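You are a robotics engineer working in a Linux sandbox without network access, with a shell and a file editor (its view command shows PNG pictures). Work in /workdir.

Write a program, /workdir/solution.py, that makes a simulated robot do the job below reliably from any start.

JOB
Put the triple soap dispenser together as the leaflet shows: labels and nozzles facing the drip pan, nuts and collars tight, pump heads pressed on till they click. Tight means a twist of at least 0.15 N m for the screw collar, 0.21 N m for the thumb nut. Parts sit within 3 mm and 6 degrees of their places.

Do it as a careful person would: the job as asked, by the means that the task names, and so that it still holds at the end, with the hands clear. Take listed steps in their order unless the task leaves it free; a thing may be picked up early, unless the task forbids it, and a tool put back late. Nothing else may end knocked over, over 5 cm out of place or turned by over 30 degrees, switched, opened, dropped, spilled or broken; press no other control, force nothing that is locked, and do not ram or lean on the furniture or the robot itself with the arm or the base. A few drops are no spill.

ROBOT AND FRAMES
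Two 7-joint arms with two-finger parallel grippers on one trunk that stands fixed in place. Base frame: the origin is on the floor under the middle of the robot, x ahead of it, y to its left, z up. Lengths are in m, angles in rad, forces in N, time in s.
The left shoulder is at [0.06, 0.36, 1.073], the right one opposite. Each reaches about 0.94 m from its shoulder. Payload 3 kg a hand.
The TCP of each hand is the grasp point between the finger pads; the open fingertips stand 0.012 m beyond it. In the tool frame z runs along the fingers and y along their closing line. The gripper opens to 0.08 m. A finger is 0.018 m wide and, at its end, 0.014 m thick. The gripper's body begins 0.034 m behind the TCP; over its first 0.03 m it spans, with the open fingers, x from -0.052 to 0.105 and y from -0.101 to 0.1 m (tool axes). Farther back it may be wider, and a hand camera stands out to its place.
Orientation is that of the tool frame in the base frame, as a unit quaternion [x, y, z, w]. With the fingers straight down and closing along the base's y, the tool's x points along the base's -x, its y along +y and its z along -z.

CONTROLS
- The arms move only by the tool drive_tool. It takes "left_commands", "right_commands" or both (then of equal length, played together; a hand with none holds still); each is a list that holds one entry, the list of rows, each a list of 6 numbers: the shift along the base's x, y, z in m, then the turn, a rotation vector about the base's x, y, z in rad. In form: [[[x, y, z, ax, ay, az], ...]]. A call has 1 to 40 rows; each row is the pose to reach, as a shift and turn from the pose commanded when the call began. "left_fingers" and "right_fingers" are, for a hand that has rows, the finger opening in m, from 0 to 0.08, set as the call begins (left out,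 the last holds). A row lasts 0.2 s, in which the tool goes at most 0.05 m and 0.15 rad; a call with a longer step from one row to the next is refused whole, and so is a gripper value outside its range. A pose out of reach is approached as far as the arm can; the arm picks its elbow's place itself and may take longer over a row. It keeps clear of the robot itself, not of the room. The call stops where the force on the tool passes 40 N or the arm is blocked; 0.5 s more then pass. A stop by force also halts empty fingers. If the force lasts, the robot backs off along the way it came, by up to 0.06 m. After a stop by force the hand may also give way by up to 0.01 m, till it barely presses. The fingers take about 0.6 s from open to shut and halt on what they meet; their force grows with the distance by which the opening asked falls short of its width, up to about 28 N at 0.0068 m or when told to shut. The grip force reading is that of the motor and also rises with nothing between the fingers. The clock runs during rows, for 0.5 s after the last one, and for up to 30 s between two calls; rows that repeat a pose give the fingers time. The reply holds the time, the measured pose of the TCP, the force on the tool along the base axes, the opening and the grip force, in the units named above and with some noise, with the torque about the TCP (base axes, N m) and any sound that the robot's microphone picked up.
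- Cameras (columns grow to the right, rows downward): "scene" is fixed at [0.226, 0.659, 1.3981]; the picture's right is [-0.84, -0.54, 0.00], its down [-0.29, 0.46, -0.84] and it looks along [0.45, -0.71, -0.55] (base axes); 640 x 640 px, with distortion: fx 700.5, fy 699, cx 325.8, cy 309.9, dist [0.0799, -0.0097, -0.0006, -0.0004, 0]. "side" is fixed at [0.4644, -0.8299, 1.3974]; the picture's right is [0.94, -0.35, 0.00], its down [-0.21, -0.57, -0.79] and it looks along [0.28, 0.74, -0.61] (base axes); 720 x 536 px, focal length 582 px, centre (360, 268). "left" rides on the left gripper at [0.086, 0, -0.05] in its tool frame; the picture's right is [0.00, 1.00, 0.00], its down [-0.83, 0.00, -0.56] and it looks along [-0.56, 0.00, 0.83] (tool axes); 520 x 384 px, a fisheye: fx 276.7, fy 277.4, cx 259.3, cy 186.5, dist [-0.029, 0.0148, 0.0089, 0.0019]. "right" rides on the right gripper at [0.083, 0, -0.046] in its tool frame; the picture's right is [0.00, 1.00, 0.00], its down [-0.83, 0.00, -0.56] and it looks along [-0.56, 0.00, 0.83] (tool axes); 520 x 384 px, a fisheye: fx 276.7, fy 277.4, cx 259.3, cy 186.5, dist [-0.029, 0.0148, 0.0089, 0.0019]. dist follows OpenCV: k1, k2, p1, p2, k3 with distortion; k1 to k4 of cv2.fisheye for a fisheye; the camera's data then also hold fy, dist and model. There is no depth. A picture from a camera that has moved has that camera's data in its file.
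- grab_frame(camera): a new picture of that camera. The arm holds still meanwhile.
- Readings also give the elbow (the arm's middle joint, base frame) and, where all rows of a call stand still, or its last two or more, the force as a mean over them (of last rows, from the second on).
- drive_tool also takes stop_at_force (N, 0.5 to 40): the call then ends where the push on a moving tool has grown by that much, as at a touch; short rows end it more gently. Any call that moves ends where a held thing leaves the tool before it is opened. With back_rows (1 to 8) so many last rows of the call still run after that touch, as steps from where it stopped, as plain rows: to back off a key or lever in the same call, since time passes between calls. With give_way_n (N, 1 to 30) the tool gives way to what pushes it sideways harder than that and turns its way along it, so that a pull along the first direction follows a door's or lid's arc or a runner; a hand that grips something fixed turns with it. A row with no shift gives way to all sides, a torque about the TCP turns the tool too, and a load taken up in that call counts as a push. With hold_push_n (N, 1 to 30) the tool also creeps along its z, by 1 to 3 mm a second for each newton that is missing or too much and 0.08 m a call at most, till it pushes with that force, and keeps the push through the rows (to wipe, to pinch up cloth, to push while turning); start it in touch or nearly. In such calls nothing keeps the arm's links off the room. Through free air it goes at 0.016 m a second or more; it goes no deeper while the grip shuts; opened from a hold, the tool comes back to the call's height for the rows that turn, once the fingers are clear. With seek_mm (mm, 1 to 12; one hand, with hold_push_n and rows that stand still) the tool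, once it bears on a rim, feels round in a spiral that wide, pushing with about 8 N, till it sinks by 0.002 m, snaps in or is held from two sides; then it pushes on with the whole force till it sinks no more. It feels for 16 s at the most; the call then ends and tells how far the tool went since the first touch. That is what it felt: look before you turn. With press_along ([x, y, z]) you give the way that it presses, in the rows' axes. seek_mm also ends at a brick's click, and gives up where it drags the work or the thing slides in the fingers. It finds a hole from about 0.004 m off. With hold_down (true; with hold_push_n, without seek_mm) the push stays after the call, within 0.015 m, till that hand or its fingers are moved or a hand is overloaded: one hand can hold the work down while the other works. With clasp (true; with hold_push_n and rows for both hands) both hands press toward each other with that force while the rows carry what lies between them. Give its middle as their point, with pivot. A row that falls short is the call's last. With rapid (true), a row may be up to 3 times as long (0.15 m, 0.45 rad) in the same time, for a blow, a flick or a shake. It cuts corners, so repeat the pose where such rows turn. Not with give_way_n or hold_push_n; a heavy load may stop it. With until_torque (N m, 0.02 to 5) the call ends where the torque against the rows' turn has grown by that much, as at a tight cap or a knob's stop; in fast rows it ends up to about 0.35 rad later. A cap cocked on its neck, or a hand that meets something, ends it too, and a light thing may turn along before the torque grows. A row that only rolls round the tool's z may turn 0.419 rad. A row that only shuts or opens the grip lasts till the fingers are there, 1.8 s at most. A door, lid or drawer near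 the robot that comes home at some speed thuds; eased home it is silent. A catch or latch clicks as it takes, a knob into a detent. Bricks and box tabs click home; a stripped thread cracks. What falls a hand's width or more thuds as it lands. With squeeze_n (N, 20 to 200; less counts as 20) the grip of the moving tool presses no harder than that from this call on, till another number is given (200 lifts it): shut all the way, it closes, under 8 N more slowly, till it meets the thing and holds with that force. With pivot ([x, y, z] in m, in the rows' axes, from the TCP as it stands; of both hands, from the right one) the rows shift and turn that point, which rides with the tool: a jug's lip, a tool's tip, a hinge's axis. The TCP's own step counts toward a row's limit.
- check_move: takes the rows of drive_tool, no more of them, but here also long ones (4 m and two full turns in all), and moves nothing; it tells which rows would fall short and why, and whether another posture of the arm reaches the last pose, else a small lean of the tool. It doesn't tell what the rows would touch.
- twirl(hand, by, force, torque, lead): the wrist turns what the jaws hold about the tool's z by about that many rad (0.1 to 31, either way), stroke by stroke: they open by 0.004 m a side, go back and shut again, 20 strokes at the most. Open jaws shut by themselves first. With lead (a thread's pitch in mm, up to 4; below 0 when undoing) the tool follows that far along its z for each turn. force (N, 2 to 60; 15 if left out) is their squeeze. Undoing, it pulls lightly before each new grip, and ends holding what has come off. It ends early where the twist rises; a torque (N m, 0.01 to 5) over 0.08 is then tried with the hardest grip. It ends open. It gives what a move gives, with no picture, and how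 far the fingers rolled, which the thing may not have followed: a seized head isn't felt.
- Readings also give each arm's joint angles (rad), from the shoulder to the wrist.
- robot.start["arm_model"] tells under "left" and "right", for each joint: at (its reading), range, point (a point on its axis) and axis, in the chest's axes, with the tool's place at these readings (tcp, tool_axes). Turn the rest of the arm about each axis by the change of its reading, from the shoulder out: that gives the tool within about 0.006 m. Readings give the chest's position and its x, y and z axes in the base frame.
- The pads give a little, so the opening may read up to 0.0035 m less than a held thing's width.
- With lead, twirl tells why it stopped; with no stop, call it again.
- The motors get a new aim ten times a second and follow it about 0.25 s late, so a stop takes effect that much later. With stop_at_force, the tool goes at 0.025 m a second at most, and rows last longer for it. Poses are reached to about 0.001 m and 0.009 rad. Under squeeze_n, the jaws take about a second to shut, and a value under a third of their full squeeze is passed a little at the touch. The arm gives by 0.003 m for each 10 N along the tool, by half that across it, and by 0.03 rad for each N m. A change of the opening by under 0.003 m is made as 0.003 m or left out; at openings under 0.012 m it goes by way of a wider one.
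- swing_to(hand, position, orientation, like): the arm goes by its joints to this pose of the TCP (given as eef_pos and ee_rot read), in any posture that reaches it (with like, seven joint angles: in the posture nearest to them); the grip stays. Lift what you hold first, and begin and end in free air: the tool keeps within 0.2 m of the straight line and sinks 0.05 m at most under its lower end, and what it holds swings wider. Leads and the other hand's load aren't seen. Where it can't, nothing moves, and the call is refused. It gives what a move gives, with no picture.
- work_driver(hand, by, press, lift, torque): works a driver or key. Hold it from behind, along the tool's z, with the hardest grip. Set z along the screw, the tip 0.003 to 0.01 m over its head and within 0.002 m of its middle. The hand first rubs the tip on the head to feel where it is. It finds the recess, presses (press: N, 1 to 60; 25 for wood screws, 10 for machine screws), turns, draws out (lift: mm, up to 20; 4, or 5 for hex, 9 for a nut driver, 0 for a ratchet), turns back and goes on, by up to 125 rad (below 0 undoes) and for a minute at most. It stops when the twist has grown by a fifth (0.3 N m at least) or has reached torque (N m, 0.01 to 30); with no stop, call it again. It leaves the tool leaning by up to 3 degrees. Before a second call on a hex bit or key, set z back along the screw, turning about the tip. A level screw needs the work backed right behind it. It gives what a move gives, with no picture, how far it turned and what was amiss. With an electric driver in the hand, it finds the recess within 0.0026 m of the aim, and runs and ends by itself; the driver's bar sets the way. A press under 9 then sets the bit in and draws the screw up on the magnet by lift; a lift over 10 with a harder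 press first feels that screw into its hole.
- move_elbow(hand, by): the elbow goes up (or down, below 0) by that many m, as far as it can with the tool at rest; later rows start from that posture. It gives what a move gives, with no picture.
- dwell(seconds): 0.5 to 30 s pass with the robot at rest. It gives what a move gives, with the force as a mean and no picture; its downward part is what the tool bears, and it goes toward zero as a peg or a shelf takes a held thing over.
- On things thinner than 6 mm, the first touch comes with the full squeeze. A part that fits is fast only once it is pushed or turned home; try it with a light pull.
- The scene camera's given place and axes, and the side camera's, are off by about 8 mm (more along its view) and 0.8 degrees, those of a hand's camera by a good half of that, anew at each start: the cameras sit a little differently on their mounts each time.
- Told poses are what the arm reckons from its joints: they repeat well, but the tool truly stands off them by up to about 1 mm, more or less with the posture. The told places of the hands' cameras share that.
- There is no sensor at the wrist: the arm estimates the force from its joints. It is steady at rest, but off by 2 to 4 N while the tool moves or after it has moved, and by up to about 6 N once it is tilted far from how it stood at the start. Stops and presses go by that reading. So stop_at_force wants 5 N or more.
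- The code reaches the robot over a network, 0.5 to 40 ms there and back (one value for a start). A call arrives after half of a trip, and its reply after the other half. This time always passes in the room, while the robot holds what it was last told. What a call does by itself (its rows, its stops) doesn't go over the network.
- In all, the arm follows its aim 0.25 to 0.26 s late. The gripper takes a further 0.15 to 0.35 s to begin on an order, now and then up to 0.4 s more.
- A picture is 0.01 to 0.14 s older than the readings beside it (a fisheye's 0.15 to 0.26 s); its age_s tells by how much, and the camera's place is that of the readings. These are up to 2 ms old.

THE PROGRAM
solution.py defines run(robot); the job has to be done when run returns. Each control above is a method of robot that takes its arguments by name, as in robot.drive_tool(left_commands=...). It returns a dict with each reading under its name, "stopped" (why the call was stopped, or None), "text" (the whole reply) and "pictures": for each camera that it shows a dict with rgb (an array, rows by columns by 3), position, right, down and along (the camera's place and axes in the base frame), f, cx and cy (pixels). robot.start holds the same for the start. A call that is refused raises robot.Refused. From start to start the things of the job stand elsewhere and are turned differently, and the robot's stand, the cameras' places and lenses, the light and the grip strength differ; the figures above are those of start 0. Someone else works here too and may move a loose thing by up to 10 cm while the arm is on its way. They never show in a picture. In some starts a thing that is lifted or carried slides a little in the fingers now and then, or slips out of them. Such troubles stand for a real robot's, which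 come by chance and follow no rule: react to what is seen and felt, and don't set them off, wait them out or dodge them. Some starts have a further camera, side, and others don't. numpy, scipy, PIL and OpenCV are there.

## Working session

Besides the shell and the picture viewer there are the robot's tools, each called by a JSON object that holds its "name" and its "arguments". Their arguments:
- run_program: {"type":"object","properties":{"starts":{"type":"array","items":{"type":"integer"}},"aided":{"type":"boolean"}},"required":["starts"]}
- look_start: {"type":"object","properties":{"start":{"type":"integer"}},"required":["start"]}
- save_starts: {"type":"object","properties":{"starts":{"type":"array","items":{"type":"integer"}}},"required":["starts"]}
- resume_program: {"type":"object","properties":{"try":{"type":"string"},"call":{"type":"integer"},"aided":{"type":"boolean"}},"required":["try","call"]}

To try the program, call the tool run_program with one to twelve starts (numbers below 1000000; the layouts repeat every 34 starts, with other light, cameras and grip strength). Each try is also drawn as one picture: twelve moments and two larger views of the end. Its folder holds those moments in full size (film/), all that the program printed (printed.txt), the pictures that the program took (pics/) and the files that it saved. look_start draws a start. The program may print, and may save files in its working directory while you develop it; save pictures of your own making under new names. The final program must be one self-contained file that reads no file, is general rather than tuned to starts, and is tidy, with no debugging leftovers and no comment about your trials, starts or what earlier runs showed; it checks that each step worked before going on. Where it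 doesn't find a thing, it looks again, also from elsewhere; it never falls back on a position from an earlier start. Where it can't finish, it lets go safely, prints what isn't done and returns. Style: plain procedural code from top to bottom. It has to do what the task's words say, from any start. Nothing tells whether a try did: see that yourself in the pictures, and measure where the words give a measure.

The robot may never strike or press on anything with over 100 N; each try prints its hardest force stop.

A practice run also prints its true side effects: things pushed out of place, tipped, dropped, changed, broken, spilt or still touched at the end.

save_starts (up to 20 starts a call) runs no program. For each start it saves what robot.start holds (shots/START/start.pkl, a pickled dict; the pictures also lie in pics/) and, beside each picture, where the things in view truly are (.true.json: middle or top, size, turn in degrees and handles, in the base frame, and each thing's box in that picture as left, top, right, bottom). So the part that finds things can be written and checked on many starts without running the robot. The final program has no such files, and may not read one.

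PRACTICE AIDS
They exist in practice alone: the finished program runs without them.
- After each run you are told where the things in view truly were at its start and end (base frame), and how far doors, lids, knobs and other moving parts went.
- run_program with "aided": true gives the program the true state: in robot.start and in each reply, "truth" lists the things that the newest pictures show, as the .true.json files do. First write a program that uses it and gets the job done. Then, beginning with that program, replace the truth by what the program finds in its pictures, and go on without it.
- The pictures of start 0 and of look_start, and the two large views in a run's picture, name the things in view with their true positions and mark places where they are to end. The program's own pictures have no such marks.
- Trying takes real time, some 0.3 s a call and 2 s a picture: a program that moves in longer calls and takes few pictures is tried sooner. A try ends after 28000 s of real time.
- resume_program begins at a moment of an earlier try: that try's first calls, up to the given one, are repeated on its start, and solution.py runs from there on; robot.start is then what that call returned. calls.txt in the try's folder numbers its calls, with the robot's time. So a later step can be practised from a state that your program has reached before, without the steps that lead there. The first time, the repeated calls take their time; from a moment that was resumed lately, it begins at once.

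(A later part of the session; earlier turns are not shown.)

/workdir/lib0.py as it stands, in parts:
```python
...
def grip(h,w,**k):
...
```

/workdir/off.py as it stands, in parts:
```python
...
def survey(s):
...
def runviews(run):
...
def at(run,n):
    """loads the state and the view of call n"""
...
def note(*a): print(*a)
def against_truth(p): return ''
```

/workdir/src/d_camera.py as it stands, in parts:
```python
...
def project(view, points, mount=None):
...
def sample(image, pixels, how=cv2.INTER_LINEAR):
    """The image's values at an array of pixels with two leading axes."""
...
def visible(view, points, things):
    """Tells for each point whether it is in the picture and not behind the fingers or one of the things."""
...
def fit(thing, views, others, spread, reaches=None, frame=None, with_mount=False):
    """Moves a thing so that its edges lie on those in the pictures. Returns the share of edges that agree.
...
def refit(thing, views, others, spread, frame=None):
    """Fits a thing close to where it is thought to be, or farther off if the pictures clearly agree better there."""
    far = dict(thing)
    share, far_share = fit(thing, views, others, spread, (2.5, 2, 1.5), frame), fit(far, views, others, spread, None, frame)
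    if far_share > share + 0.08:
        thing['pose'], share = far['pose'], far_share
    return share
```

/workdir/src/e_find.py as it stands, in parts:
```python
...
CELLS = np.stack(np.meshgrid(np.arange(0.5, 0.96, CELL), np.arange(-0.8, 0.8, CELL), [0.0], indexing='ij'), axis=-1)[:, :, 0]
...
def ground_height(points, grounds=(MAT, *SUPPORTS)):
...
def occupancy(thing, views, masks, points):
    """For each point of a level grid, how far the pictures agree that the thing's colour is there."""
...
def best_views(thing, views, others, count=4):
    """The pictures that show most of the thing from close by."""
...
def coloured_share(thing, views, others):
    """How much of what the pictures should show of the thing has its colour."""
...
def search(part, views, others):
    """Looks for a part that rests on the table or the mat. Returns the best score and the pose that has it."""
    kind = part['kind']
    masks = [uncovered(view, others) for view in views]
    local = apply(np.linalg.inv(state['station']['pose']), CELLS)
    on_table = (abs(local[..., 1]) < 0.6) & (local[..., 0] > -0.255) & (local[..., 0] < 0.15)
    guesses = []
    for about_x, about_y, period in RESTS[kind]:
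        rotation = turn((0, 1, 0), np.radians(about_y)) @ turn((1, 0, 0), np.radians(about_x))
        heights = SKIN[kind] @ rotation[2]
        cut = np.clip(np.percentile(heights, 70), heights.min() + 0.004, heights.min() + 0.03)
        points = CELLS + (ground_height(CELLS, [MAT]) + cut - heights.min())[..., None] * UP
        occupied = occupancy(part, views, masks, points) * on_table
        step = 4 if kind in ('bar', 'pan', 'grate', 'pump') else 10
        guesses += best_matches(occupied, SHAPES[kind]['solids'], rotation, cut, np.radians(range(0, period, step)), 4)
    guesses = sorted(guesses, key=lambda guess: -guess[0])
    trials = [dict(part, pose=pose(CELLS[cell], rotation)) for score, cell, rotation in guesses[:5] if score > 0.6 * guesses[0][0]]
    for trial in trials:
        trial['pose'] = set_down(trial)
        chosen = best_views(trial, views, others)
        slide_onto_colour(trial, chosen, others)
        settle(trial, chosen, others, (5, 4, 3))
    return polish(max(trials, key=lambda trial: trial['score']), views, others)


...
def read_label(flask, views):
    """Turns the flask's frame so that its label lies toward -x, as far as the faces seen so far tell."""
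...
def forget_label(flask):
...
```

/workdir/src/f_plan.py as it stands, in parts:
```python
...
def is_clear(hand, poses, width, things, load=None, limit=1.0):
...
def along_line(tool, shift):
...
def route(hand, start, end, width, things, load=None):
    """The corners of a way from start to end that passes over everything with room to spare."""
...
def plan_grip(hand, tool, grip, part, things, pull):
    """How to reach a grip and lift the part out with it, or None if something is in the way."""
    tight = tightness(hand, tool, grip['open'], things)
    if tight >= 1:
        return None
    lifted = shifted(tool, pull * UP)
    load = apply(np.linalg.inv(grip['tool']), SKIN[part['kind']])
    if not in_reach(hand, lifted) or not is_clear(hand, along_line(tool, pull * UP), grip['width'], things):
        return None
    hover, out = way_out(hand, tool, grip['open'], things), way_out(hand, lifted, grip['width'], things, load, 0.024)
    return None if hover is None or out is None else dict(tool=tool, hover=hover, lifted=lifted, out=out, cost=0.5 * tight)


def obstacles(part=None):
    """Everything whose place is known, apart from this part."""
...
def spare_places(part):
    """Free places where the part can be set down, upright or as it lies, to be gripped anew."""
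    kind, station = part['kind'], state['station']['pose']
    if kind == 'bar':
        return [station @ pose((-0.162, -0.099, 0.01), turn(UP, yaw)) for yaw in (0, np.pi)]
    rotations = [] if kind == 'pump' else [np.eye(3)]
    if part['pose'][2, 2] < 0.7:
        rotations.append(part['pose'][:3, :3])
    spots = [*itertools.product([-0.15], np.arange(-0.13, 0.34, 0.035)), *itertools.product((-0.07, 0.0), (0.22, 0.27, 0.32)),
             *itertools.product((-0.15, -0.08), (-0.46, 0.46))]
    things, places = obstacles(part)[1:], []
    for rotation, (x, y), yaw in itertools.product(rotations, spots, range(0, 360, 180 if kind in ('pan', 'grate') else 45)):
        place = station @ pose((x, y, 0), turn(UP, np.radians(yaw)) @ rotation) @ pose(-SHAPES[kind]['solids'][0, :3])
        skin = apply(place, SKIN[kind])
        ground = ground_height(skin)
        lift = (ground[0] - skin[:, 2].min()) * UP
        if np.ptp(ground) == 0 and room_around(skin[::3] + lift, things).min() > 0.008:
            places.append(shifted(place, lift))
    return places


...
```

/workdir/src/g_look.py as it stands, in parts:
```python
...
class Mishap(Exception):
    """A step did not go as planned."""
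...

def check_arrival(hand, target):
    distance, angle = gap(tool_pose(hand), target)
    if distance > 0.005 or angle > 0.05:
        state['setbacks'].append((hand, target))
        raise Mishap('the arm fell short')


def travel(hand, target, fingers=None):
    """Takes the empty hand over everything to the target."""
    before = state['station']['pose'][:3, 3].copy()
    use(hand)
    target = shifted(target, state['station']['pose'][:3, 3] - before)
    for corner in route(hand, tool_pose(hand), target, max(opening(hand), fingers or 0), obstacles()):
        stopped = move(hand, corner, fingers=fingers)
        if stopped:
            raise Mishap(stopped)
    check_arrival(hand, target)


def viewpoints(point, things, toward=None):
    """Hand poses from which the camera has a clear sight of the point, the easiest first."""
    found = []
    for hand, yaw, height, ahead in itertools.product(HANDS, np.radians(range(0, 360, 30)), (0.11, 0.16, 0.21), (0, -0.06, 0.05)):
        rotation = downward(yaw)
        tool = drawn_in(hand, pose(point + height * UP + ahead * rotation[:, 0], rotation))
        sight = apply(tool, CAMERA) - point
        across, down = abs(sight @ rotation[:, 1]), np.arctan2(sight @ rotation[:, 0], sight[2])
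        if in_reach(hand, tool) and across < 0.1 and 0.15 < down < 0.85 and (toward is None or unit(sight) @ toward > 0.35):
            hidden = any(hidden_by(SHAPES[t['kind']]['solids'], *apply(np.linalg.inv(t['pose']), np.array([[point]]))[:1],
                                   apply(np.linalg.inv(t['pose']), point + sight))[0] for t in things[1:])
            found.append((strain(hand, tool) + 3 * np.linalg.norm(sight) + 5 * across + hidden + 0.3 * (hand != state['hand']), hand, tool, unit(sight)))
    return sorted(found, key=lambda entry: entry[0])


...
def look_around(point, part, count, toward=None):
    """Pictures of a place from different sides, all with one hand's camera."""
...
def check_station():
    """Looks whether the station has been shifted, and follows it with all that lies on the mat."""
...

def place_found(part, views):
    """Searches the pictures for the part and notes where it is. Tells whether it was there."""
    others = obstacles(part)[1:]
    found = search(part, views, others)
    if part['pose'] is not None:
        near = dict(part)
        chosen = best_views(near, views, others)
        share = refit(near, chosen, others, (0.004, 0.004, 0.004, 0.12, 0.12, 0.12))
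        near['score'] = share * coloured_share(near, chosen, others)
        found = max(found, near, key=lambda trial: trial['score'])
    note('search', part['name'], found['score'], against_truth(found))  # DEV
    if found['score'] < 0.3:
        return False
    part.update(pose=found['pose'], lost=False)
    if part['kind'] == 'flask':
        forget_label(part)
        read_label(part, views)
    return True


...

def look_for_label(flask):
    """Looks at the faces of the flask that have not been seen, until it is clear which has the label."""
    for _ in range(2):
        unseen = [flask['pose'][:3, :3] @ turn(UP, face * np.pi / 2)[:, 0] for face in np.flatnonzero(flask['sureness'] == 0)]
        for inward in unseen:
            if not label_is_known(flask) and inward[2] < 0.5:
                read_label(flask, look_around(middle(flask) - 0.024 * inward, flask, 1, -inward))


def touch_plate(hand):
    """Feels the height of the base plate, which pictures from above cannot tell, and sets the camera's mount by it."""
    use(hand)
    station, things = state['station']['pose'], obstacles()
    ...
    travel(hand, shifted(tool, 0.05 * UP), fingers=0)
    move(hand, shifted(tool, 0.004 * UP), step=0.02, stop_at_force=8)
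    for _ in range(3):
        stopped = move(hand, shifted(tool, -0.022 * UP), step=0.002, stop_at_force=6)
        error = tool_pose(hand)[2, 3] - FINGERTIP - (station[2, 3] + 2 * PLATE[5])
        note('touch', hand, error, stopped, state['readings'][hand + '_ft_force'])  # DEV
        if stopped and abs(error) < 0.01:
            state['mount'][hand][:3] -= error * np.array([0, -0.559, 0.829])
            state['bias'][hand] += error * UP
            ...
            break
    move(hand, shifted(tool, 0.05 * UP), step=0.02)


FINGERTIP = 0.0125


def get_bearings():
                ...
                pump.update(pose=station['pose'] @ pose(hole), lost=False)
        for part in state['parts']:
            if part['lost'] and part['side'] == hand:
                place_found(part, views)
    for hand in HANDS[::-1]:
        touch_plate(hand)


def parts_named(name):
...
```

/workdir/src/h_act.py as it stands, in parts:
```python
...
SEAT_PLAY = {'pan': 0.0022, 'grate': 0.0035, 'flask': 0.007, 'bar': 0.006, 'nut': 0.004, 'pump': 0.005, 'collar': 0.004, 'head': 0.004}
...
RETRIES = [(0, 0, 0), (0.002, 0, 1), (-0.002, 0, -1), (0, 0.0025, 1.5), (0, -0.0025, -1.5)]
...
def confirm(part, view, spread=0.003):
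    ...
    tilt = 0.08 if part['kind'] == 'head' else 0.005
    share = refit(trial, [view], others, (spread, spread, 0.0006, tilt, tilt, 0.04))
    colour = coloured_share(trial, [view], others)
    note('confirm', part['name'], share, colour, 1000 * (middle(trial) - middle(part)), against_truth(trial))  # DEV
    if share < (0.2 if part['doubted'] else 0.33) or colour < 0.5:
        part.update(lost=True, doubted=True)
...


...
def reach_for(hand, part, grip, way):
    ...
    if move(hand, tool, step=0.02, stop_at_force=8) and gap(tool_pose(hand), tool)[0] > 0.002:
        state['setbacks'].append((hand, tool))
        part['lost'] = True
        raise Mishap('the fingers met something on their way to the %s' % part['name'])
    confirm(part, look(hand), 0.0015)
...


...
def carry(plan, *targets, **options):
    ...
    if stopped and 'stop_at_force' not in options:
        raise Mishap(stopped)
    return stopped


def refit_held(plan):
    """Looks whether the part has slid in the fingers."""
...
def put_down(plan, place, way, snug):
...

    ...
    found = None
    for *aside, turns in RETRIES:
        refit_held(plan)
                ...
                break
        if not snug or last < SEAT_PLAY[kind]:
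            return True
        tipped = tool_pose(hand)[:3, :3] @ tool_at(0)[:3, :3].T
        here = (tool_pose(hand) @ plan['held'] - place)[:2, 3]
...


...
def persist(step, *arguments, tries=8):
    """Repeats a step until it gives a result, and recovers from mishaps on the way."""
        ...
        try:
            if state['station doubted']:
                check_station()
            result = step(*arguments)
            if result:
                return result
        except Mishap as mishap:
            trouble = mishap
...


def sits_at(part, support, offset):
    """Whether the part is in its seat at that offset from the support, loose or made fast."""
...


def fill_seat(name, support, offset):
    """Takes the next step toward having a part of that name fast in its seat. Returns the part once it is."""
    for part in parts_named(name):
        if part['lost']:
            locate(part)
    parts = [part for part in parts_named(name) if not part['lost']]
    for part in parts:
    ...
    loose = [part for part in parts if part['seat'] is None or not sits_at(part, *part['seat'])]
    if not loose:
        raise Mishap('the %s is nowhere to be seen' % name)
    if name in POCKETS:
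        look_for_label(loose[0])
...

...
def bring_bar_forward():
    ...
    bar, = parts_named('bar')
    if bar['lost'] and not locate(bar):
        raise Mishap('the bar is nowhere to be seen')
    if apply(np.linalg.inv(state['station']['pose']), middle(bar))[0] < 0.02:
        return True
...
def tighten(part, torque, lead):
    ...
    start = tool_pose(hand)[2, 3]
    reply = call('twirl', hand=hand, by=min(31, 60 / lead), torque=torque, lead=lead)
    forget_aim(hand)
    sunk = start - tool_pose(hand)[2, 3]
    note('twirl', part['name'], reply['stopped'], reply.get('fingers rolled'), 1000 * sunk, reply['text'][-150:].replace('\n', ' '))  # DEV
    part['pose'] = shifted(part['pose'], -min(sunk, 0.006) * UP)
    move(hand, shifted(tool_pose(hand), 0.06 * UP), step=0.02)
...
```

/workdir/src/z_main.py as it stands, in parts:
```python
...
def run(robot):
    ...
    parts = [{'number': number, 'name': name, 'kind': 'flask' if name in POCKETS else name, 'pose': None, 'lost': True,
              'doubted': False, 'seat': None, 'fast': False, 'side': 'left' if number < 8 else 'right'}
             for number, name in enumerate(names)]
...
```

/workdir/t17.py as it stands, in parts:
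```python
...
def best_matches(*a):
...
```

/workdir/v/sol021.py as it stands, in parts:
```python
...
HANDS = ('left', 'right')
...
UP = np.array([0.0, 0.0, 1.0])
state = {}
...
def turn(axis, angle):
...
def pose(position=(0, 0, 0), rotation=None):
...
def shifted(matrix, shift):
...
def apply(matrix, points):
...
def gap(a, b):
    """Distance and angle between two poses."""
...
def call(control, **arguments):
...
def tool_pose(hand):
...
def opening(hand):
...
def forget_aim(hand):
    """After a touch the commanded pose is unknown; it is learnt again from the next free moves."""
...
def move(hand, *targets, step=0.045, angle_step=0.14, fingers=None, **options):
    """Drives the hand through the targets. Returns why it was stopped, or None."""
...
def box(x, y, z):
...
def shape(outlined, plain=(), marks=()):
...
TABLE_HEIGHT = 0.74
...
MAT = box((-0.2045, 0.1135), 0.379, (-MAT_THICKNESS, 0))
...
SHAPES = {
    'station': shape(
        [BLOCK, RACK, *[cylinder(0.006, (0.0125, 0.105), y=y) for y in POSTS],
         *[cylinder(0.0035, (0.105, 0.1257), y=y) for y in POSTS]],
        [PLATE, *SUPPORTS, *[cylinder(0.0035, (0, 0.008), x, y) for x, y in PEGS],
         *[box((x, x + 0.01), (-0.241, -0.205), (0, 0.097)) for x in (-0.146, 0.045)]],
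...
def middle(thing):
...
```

View /workdir/v/o.png

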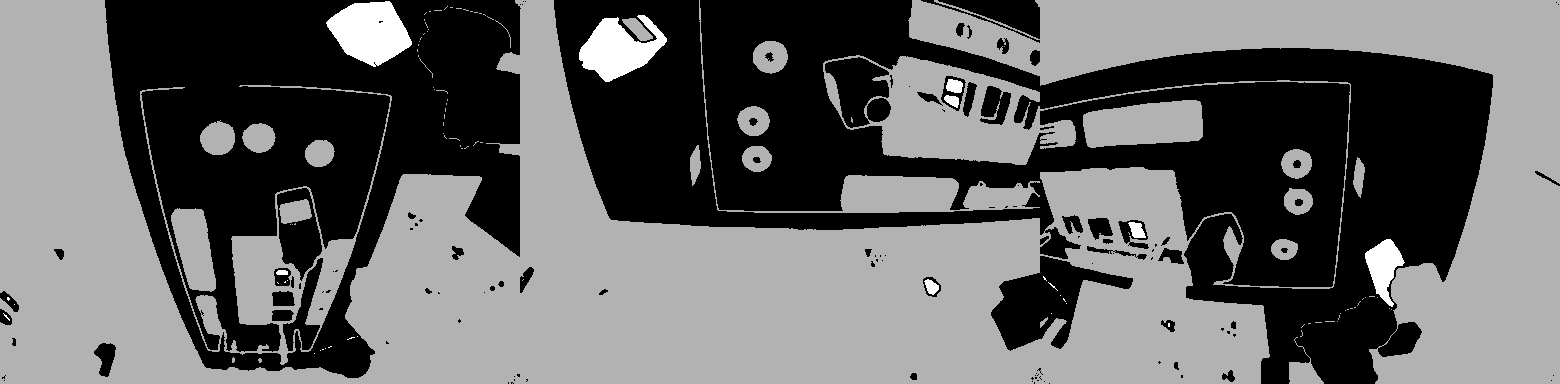

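```bash
cd /workdir; python - <<'EOF'
s=open('src/e_find.py').read()
old=s[s.index("        cut = np.clip(np.percentile(heights, 70)"):s.index("        step = 4 if kind")]
s=s.replace(old,'''        cut = np.clip(np.percentile(heights, 70), heights.min() + 0.004, heights.min() + 0.03)
        levels = (0.01, 0.7 * np.ptp(heights)) if kind == 'flask' else (cut - heights.min(),)
        occupied = on_table * np.min([occupancy(part, views, masks, CELLS + (ground + level)[..., None] * UP) for level in levels], axis=0)
''').replace("    guesses = []\n","    ground, guesses = ground_height(CELLS, [MAT]), []\n")
s=s.replace('''        guesses += best_matches(occupied, SHAPES[kind]['solids'], rotation, cut, np.radians(range(0, period, step)), 4)
    guesses = sorted(guesses, key=lambda guess: -guess[0])
    trials = [dict(part, pose=pose(CELLS[cell], rotation)) for score, cell, rotation in guesses[:5] if score > 0.6 * guesses[0][0]]
''','''        guesses += best_matches(occupied, SHAPES[kind]['solids'], rotation, cut, np.radians(range(0, period, step)), 3)
    best = max(score for score, _, _ in guesses)
    trials = [dict(part, pose=pose(CELLS[cell], rotation)) for score, cell, rotation in guesses if score >= best - 0.4 * abs(best)]
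''')
open('src/e_find.py','w').write(s)

s=open('src/d_camera.py').read()
s=s.replace("    share, far_share = fit(thing, views, others, spread, (2.5, 2, 1.5), frame), fit(far, views, others, spread, None, frame)",
"    share = fit(thing, views, others, 0.4 * np.array(spread), (2.5, 2, 1.5), frame)\n    far_share = fit(far, views, others, spread, None, frame)")
open('src/d_camera.py','w').write(s)

s=open('src/f_plan.py').read()
s=s.replace("station @ pose((-0.162, -0.099, 0.01), turn(UP, yaw)) for yaw in (0, np.pi)]","station @ pose((-0.164, -0.099, 0.01), turn(UP, np.radians(yaw))) for yaw in (-7, 173)]")
s=s.replace("not is_clear(hand, along_line(tool, pull * UP), grip['width'], things)","not is_clear(hand, [tool] + along_line(tool, pull * UP), grip['width'], things)")
open('src/f_plan.py','w').write(s)

s=open('src/g_look.py').read()
old=s[s.index("    for corner in route(hand, tool_pose(hand), target, max("):s.index("def viewpoints(")]
s=s.replace(old,'''    width = max(opening(hand), fingers or 0)
    for corner in route(hand, tool_pose(hand), target, width, obstacles()):
        gently = {'stop_at_force': 10} if corner[2, 3] < min(state['aim'][hand][2, 3] - 0.005, TABLE_HEIGHT + 0.17) else {}
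        stopped = move(hand, corner, fingers=fingers, **gently)
        if stopped:
            raise bump(hand, stopped)
    check_arrival(hand, target)


''')
s=s.replace('''def check_arrival(''','''def bump(hand, reason):
    """The mishap of meeting something unforeseen, after which the loose parts nearby are looked for anew."""
    state['setbacks'].append((hand, tool_pose(hand)))
    for part in obstacles()[2:]:
        if part['seat'] is None and part['kind'] != 'pump' and np.linalg.norm((middle(part) - tool_pose(hand)[:3, 3])[:2]) < 0.15:
            part['lost'] = True
    return Mishap(reason)


def check_arrival(''')
old=s[s.index('def place_found('):s.index('def look_for_label(')]
s=s.replace(old,'''def take_note(part, found, views, needed):
    note('found', part['name'], found['score'], against_truth(found))  # DEV
    if found['score'] > needed:
        part.update(pose=found['pose'], lost=False)
        if part['kind'] == 'flask':
            forget_label(part)
            read_label(part, views)


def find_in(views, parts, needed):
    """Looks in the pictures for lost parts, first where they were and then anywhere."""
    nearby = {}
    for part in parts:
        if part['pose'] is not None:
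            trial, others = dict(part), obstacles()[1:]
            chosen = best_views(trial, views, others)
            share = refit(trial, chosen, others, (0.004, 0.004, 0.004, 0.12, 0.12, 0.12))
            nearby[part['number']] = dict(trial, score=share * coloured_share(trial, chosen, others))
            take_note(part, nearby[part['number']], views, 0.5)
    for part in parts:
        if part['lost']:
            found = search(part, views, obstacles()[1:])
            found = max(found, nearby.get(part['number'], found), key=lambda trial: trial['score'])
            take_note(part, found, views, needed)
            if part['lost'] and found['score'] > 0.2:
                part['pose'] = found['pose']


def look_closely(part):
    """Looks for a lost part around the place where it last seemed to be, and for others that were lost there."""
    point = middle(part)
    views = look_around(np.r_[point[:2], np.clip(point[2], TABLE_HEIGHT + 0.06, TABLE_HEIGHT + 0.14)], part, 3)
    if views:
        find_in(views, [other for other in state['parts'] if other['lost'] and other['pose'] is not None
                        and np.linalg.norm(middle(other) - point) < 0.12], 0.33)


def locate(part):
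    """Looks for a lost part, where it last was and then all over the table."""
    if part['pose'] is not None:
        look_closely(part)
    for hand in sorted(HANDS, key=lambda hand: hand != state['hand']):
        if part['lost']:
            hint = part['pose']
            find_in(survey(hand), [part], 0.42)
            if part['lost'] and part['pose'] is not None and (hint is None or gap(hint, part['pose'])[0] > 0.03):
                look_closely(part)
    part['missing'] = part['lost']


''')
s=s.replace('''        for part in state['parts']:
            if part['lost'] and part['side'] == hand:
                place_found(part, views)
''','''        find_in(views, [part for part in state['parts'] if part['lost'] and part['side'] == hand], 0.42)
''')
s=s.replace('''    for hand in HANDS[::-1]:
        touch_plate(hand)
''','''    for hand in HANDS[::-1]:
        persist(touch_plate, hand)
''').replace('''    move(hand, shifted(tool, 0.05 * UP), step=0.02)


FINGERTIP''','''    move(hand, shifted(tool, 0.05 * UP), step=0.02)
    return True


FINGERTIP''')
open('src/g_look.py','w').write(s)

s=open('src/h_act.py').read()
s=s.replace("(spread, spread, 0.0006, tilt, tilt, 0.04)","(spread, spread, 0.0005, tilt, tilt, 0.04)").replace("or colour < 0.5:","or colour < 0.3:")
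s=s.replace('''        state['setbacks'].append((hand, tool))
        part['lost'] = True
        raise Mishap('the fingers met something on their way to the %s' % part['name'])''','''        state['setbacks'].append((hand, tool))
        part['lost'] = True
        raise bump(hand, 'the fingers met something on their way to the %s' % part['name'])''')
s=s.replace("        raise Mishap(stopped)\n    return stopped\n\n\ndef refit_held","        raise bump(plan['hand'], stopped)\n    return stopped\n\n\ndef refit_held")
s=s.replace('''        if not snug or last < SEAT_PLAY[kind]:
            return True
''','''        if last < (SEAT_PLAY[kind] if snug else 0.012):
            return True
''').replace("    for *aside, turns in RETRIES:","    for *aside, turns in RETRIES if snug else RETRIES[:1]:")
s=s.replace('''            if state['station doubted']:
                check_station()
''','''            if state['station doubted']:
                check_station()
            for part in state['parts']:
                if part['lost'] and not part['missing']:
                    locate(part)
''')
s=s.replace('''    for part in parts_named(name):
        if part['lost']:
            locate(part)
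    parts = [part''','''    parts = [part''')
s=s.replace('''    if not loose:
        raise Mishap('the %s is nowhere to be seen' % name)
''','''    if not loose:
        raise not_seen(name)
''').replace('''    if bar['lost'] and not locate(bar):
        raise Mishap('the bar is nowhere to be seen')
''','''    if bar['lost']:
        raise not_seen('bar')
''').replace('''def sits_at(''','''def not_seen(name):
    """The mishap of needing a part that hasn't been found, after which it is looked for again."""
    for part in parts_named(name):
        part['missing'] = False
    return Mishap('the %s is nowhere to be seen' % name)


def sits_at(''')
old=s[s.index("    reply = call('twirl'"):s.index("    sunk = start - tool_pose")]
s=s.replace(old,'''    for _ in range(3):
        reply = call('twirl', hand=hand, by=20, torque=torque, lead=lead)
        if reply['stopped']:
            break
    forget_aim(hand)
''').replace("-min(sunk, 0.006) * UP","-min(sunk, 0.007) * UP").replace(", reply['text'][-150:].replace('\\n', ' '))  # DEV",")  # DEV")
open('src/h_act.py','w').write(s)
s=open('src/z_main.py').read()
s=s.replace("'doubted': False, 'seat'","'missing': False, 'doubted': False, 'seat'")
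open('src/z_main.py','w').write(s)
EOF
python t17.py; cat > t18.py <<'EOF'
exec(open('off.py').read())
views=[at('021_start22',n)[0] for n in (7,10,13)]; vr=[at('021_start22',n)[0] for n in (31,34,37) if n in runviews('021_start22')]
v2=at('016_start22',186)[0]
for run,ns in (('021_start22',[n for n in runviews('021_start22') if 330<n<480]),):
    V=[at(run,n)[0] for n in ns]
for y in (-.169,-.059):
  for end,x in (('front',-.185),('back',-.135)):
    SHAPES['sup']=shape([box((-.185,-.135),(y-.0035,y+.0035),(0,.01))])
    best=[]
    for dx in np.arange(-.012,.0121,.001):
        lo,hi=(-.185+dx,-.16) if end=='front' else (-.16,-.135+dx)
        SHAPES['sup']=dict(solids=np.array([box((lo,hi),(y-.0035,y+.0035),(0,.01))]),outline=np.array([box((lo if end=='front' else hi,)*2,(y-.0035,y+.0035),(.01,.01))+[]])+np.array([0,0,0,1e-4,0,0,0]))
        sc=0
        for v in V:
            P=apply(state['station']['pose'],np.array([[x+dx+e,y,.01] for e in (-.001,.001)]))
            if visible(v,P,obstacles()[1:]).all():
                c=sample(v['smooth'],project(v,P)[None])[0]; sc+=np.linalg.norm(c[0]-c[1])
        best.append((round(sc,1),round(x+dx,3)))
    print(y,end,sorted(best)[::-1][:3])
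EOF
python t18.py
```

```text
[(0.52, [0.816, 0.454], 130), (0.22, [0.814, 0.534], 90), (0.17, [0.726, 0.004], 90)]
[(0.5, [0.824, 0.534], 350), (0.5, [0.804, 0.426], 170), (0.48, [0.836, 0.53], 340)]
   [0.817 0.456 0.785] 1.0 132 0.52
   [0.824 0.49  0.764] 0.0 338 0.21
   [0.827 0.485 0.765] 0.0 149 0.21
   [0.824 0.488 0.765] -0.0 337 0.19
-0.169 front [(np.float32(11.7), np.float64(-0.195)), (np.float32(11.5), np.float64(-0.194)), (np.float32(10.8), np.float64(-0.179))]
-0.169 back [(np.float32(67.4), np.float64(-0.139)), (np.float32(51.4), np.float64(-0.14)), (np.float32(47.3), np.float64(-0.138))]
-0.059 front [(np.float32(41.1), np.float64(-0.179)), (np.float32(34.3), np.float64(-0.178)), (np.float32(33.7), np.float64(-0.18))]
-0.059 back [(np.float32(61.2), np.float64(-0.139)), (np.float32(49.3), np.float64(-0.14)), (np.float32(46.5), np.float64(-0.138))]
```

```bash
cd /workdir && wc -l src/* && ls runs | tail -5
```

```text
   59 src/a_head.py
   85 src/b_move.py
  160 src/c_shapes.py
  198 src/d_camera.py
  247 src/e_find.py
  255 src/f_plan.py
  248 src/g_look.py
  322 src/h_act.py
   41 src/z_main.py
   50 src/zz_dev.py
 1665 total
019_start22
020_start22
021_start22
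021_start5
021_start9
```

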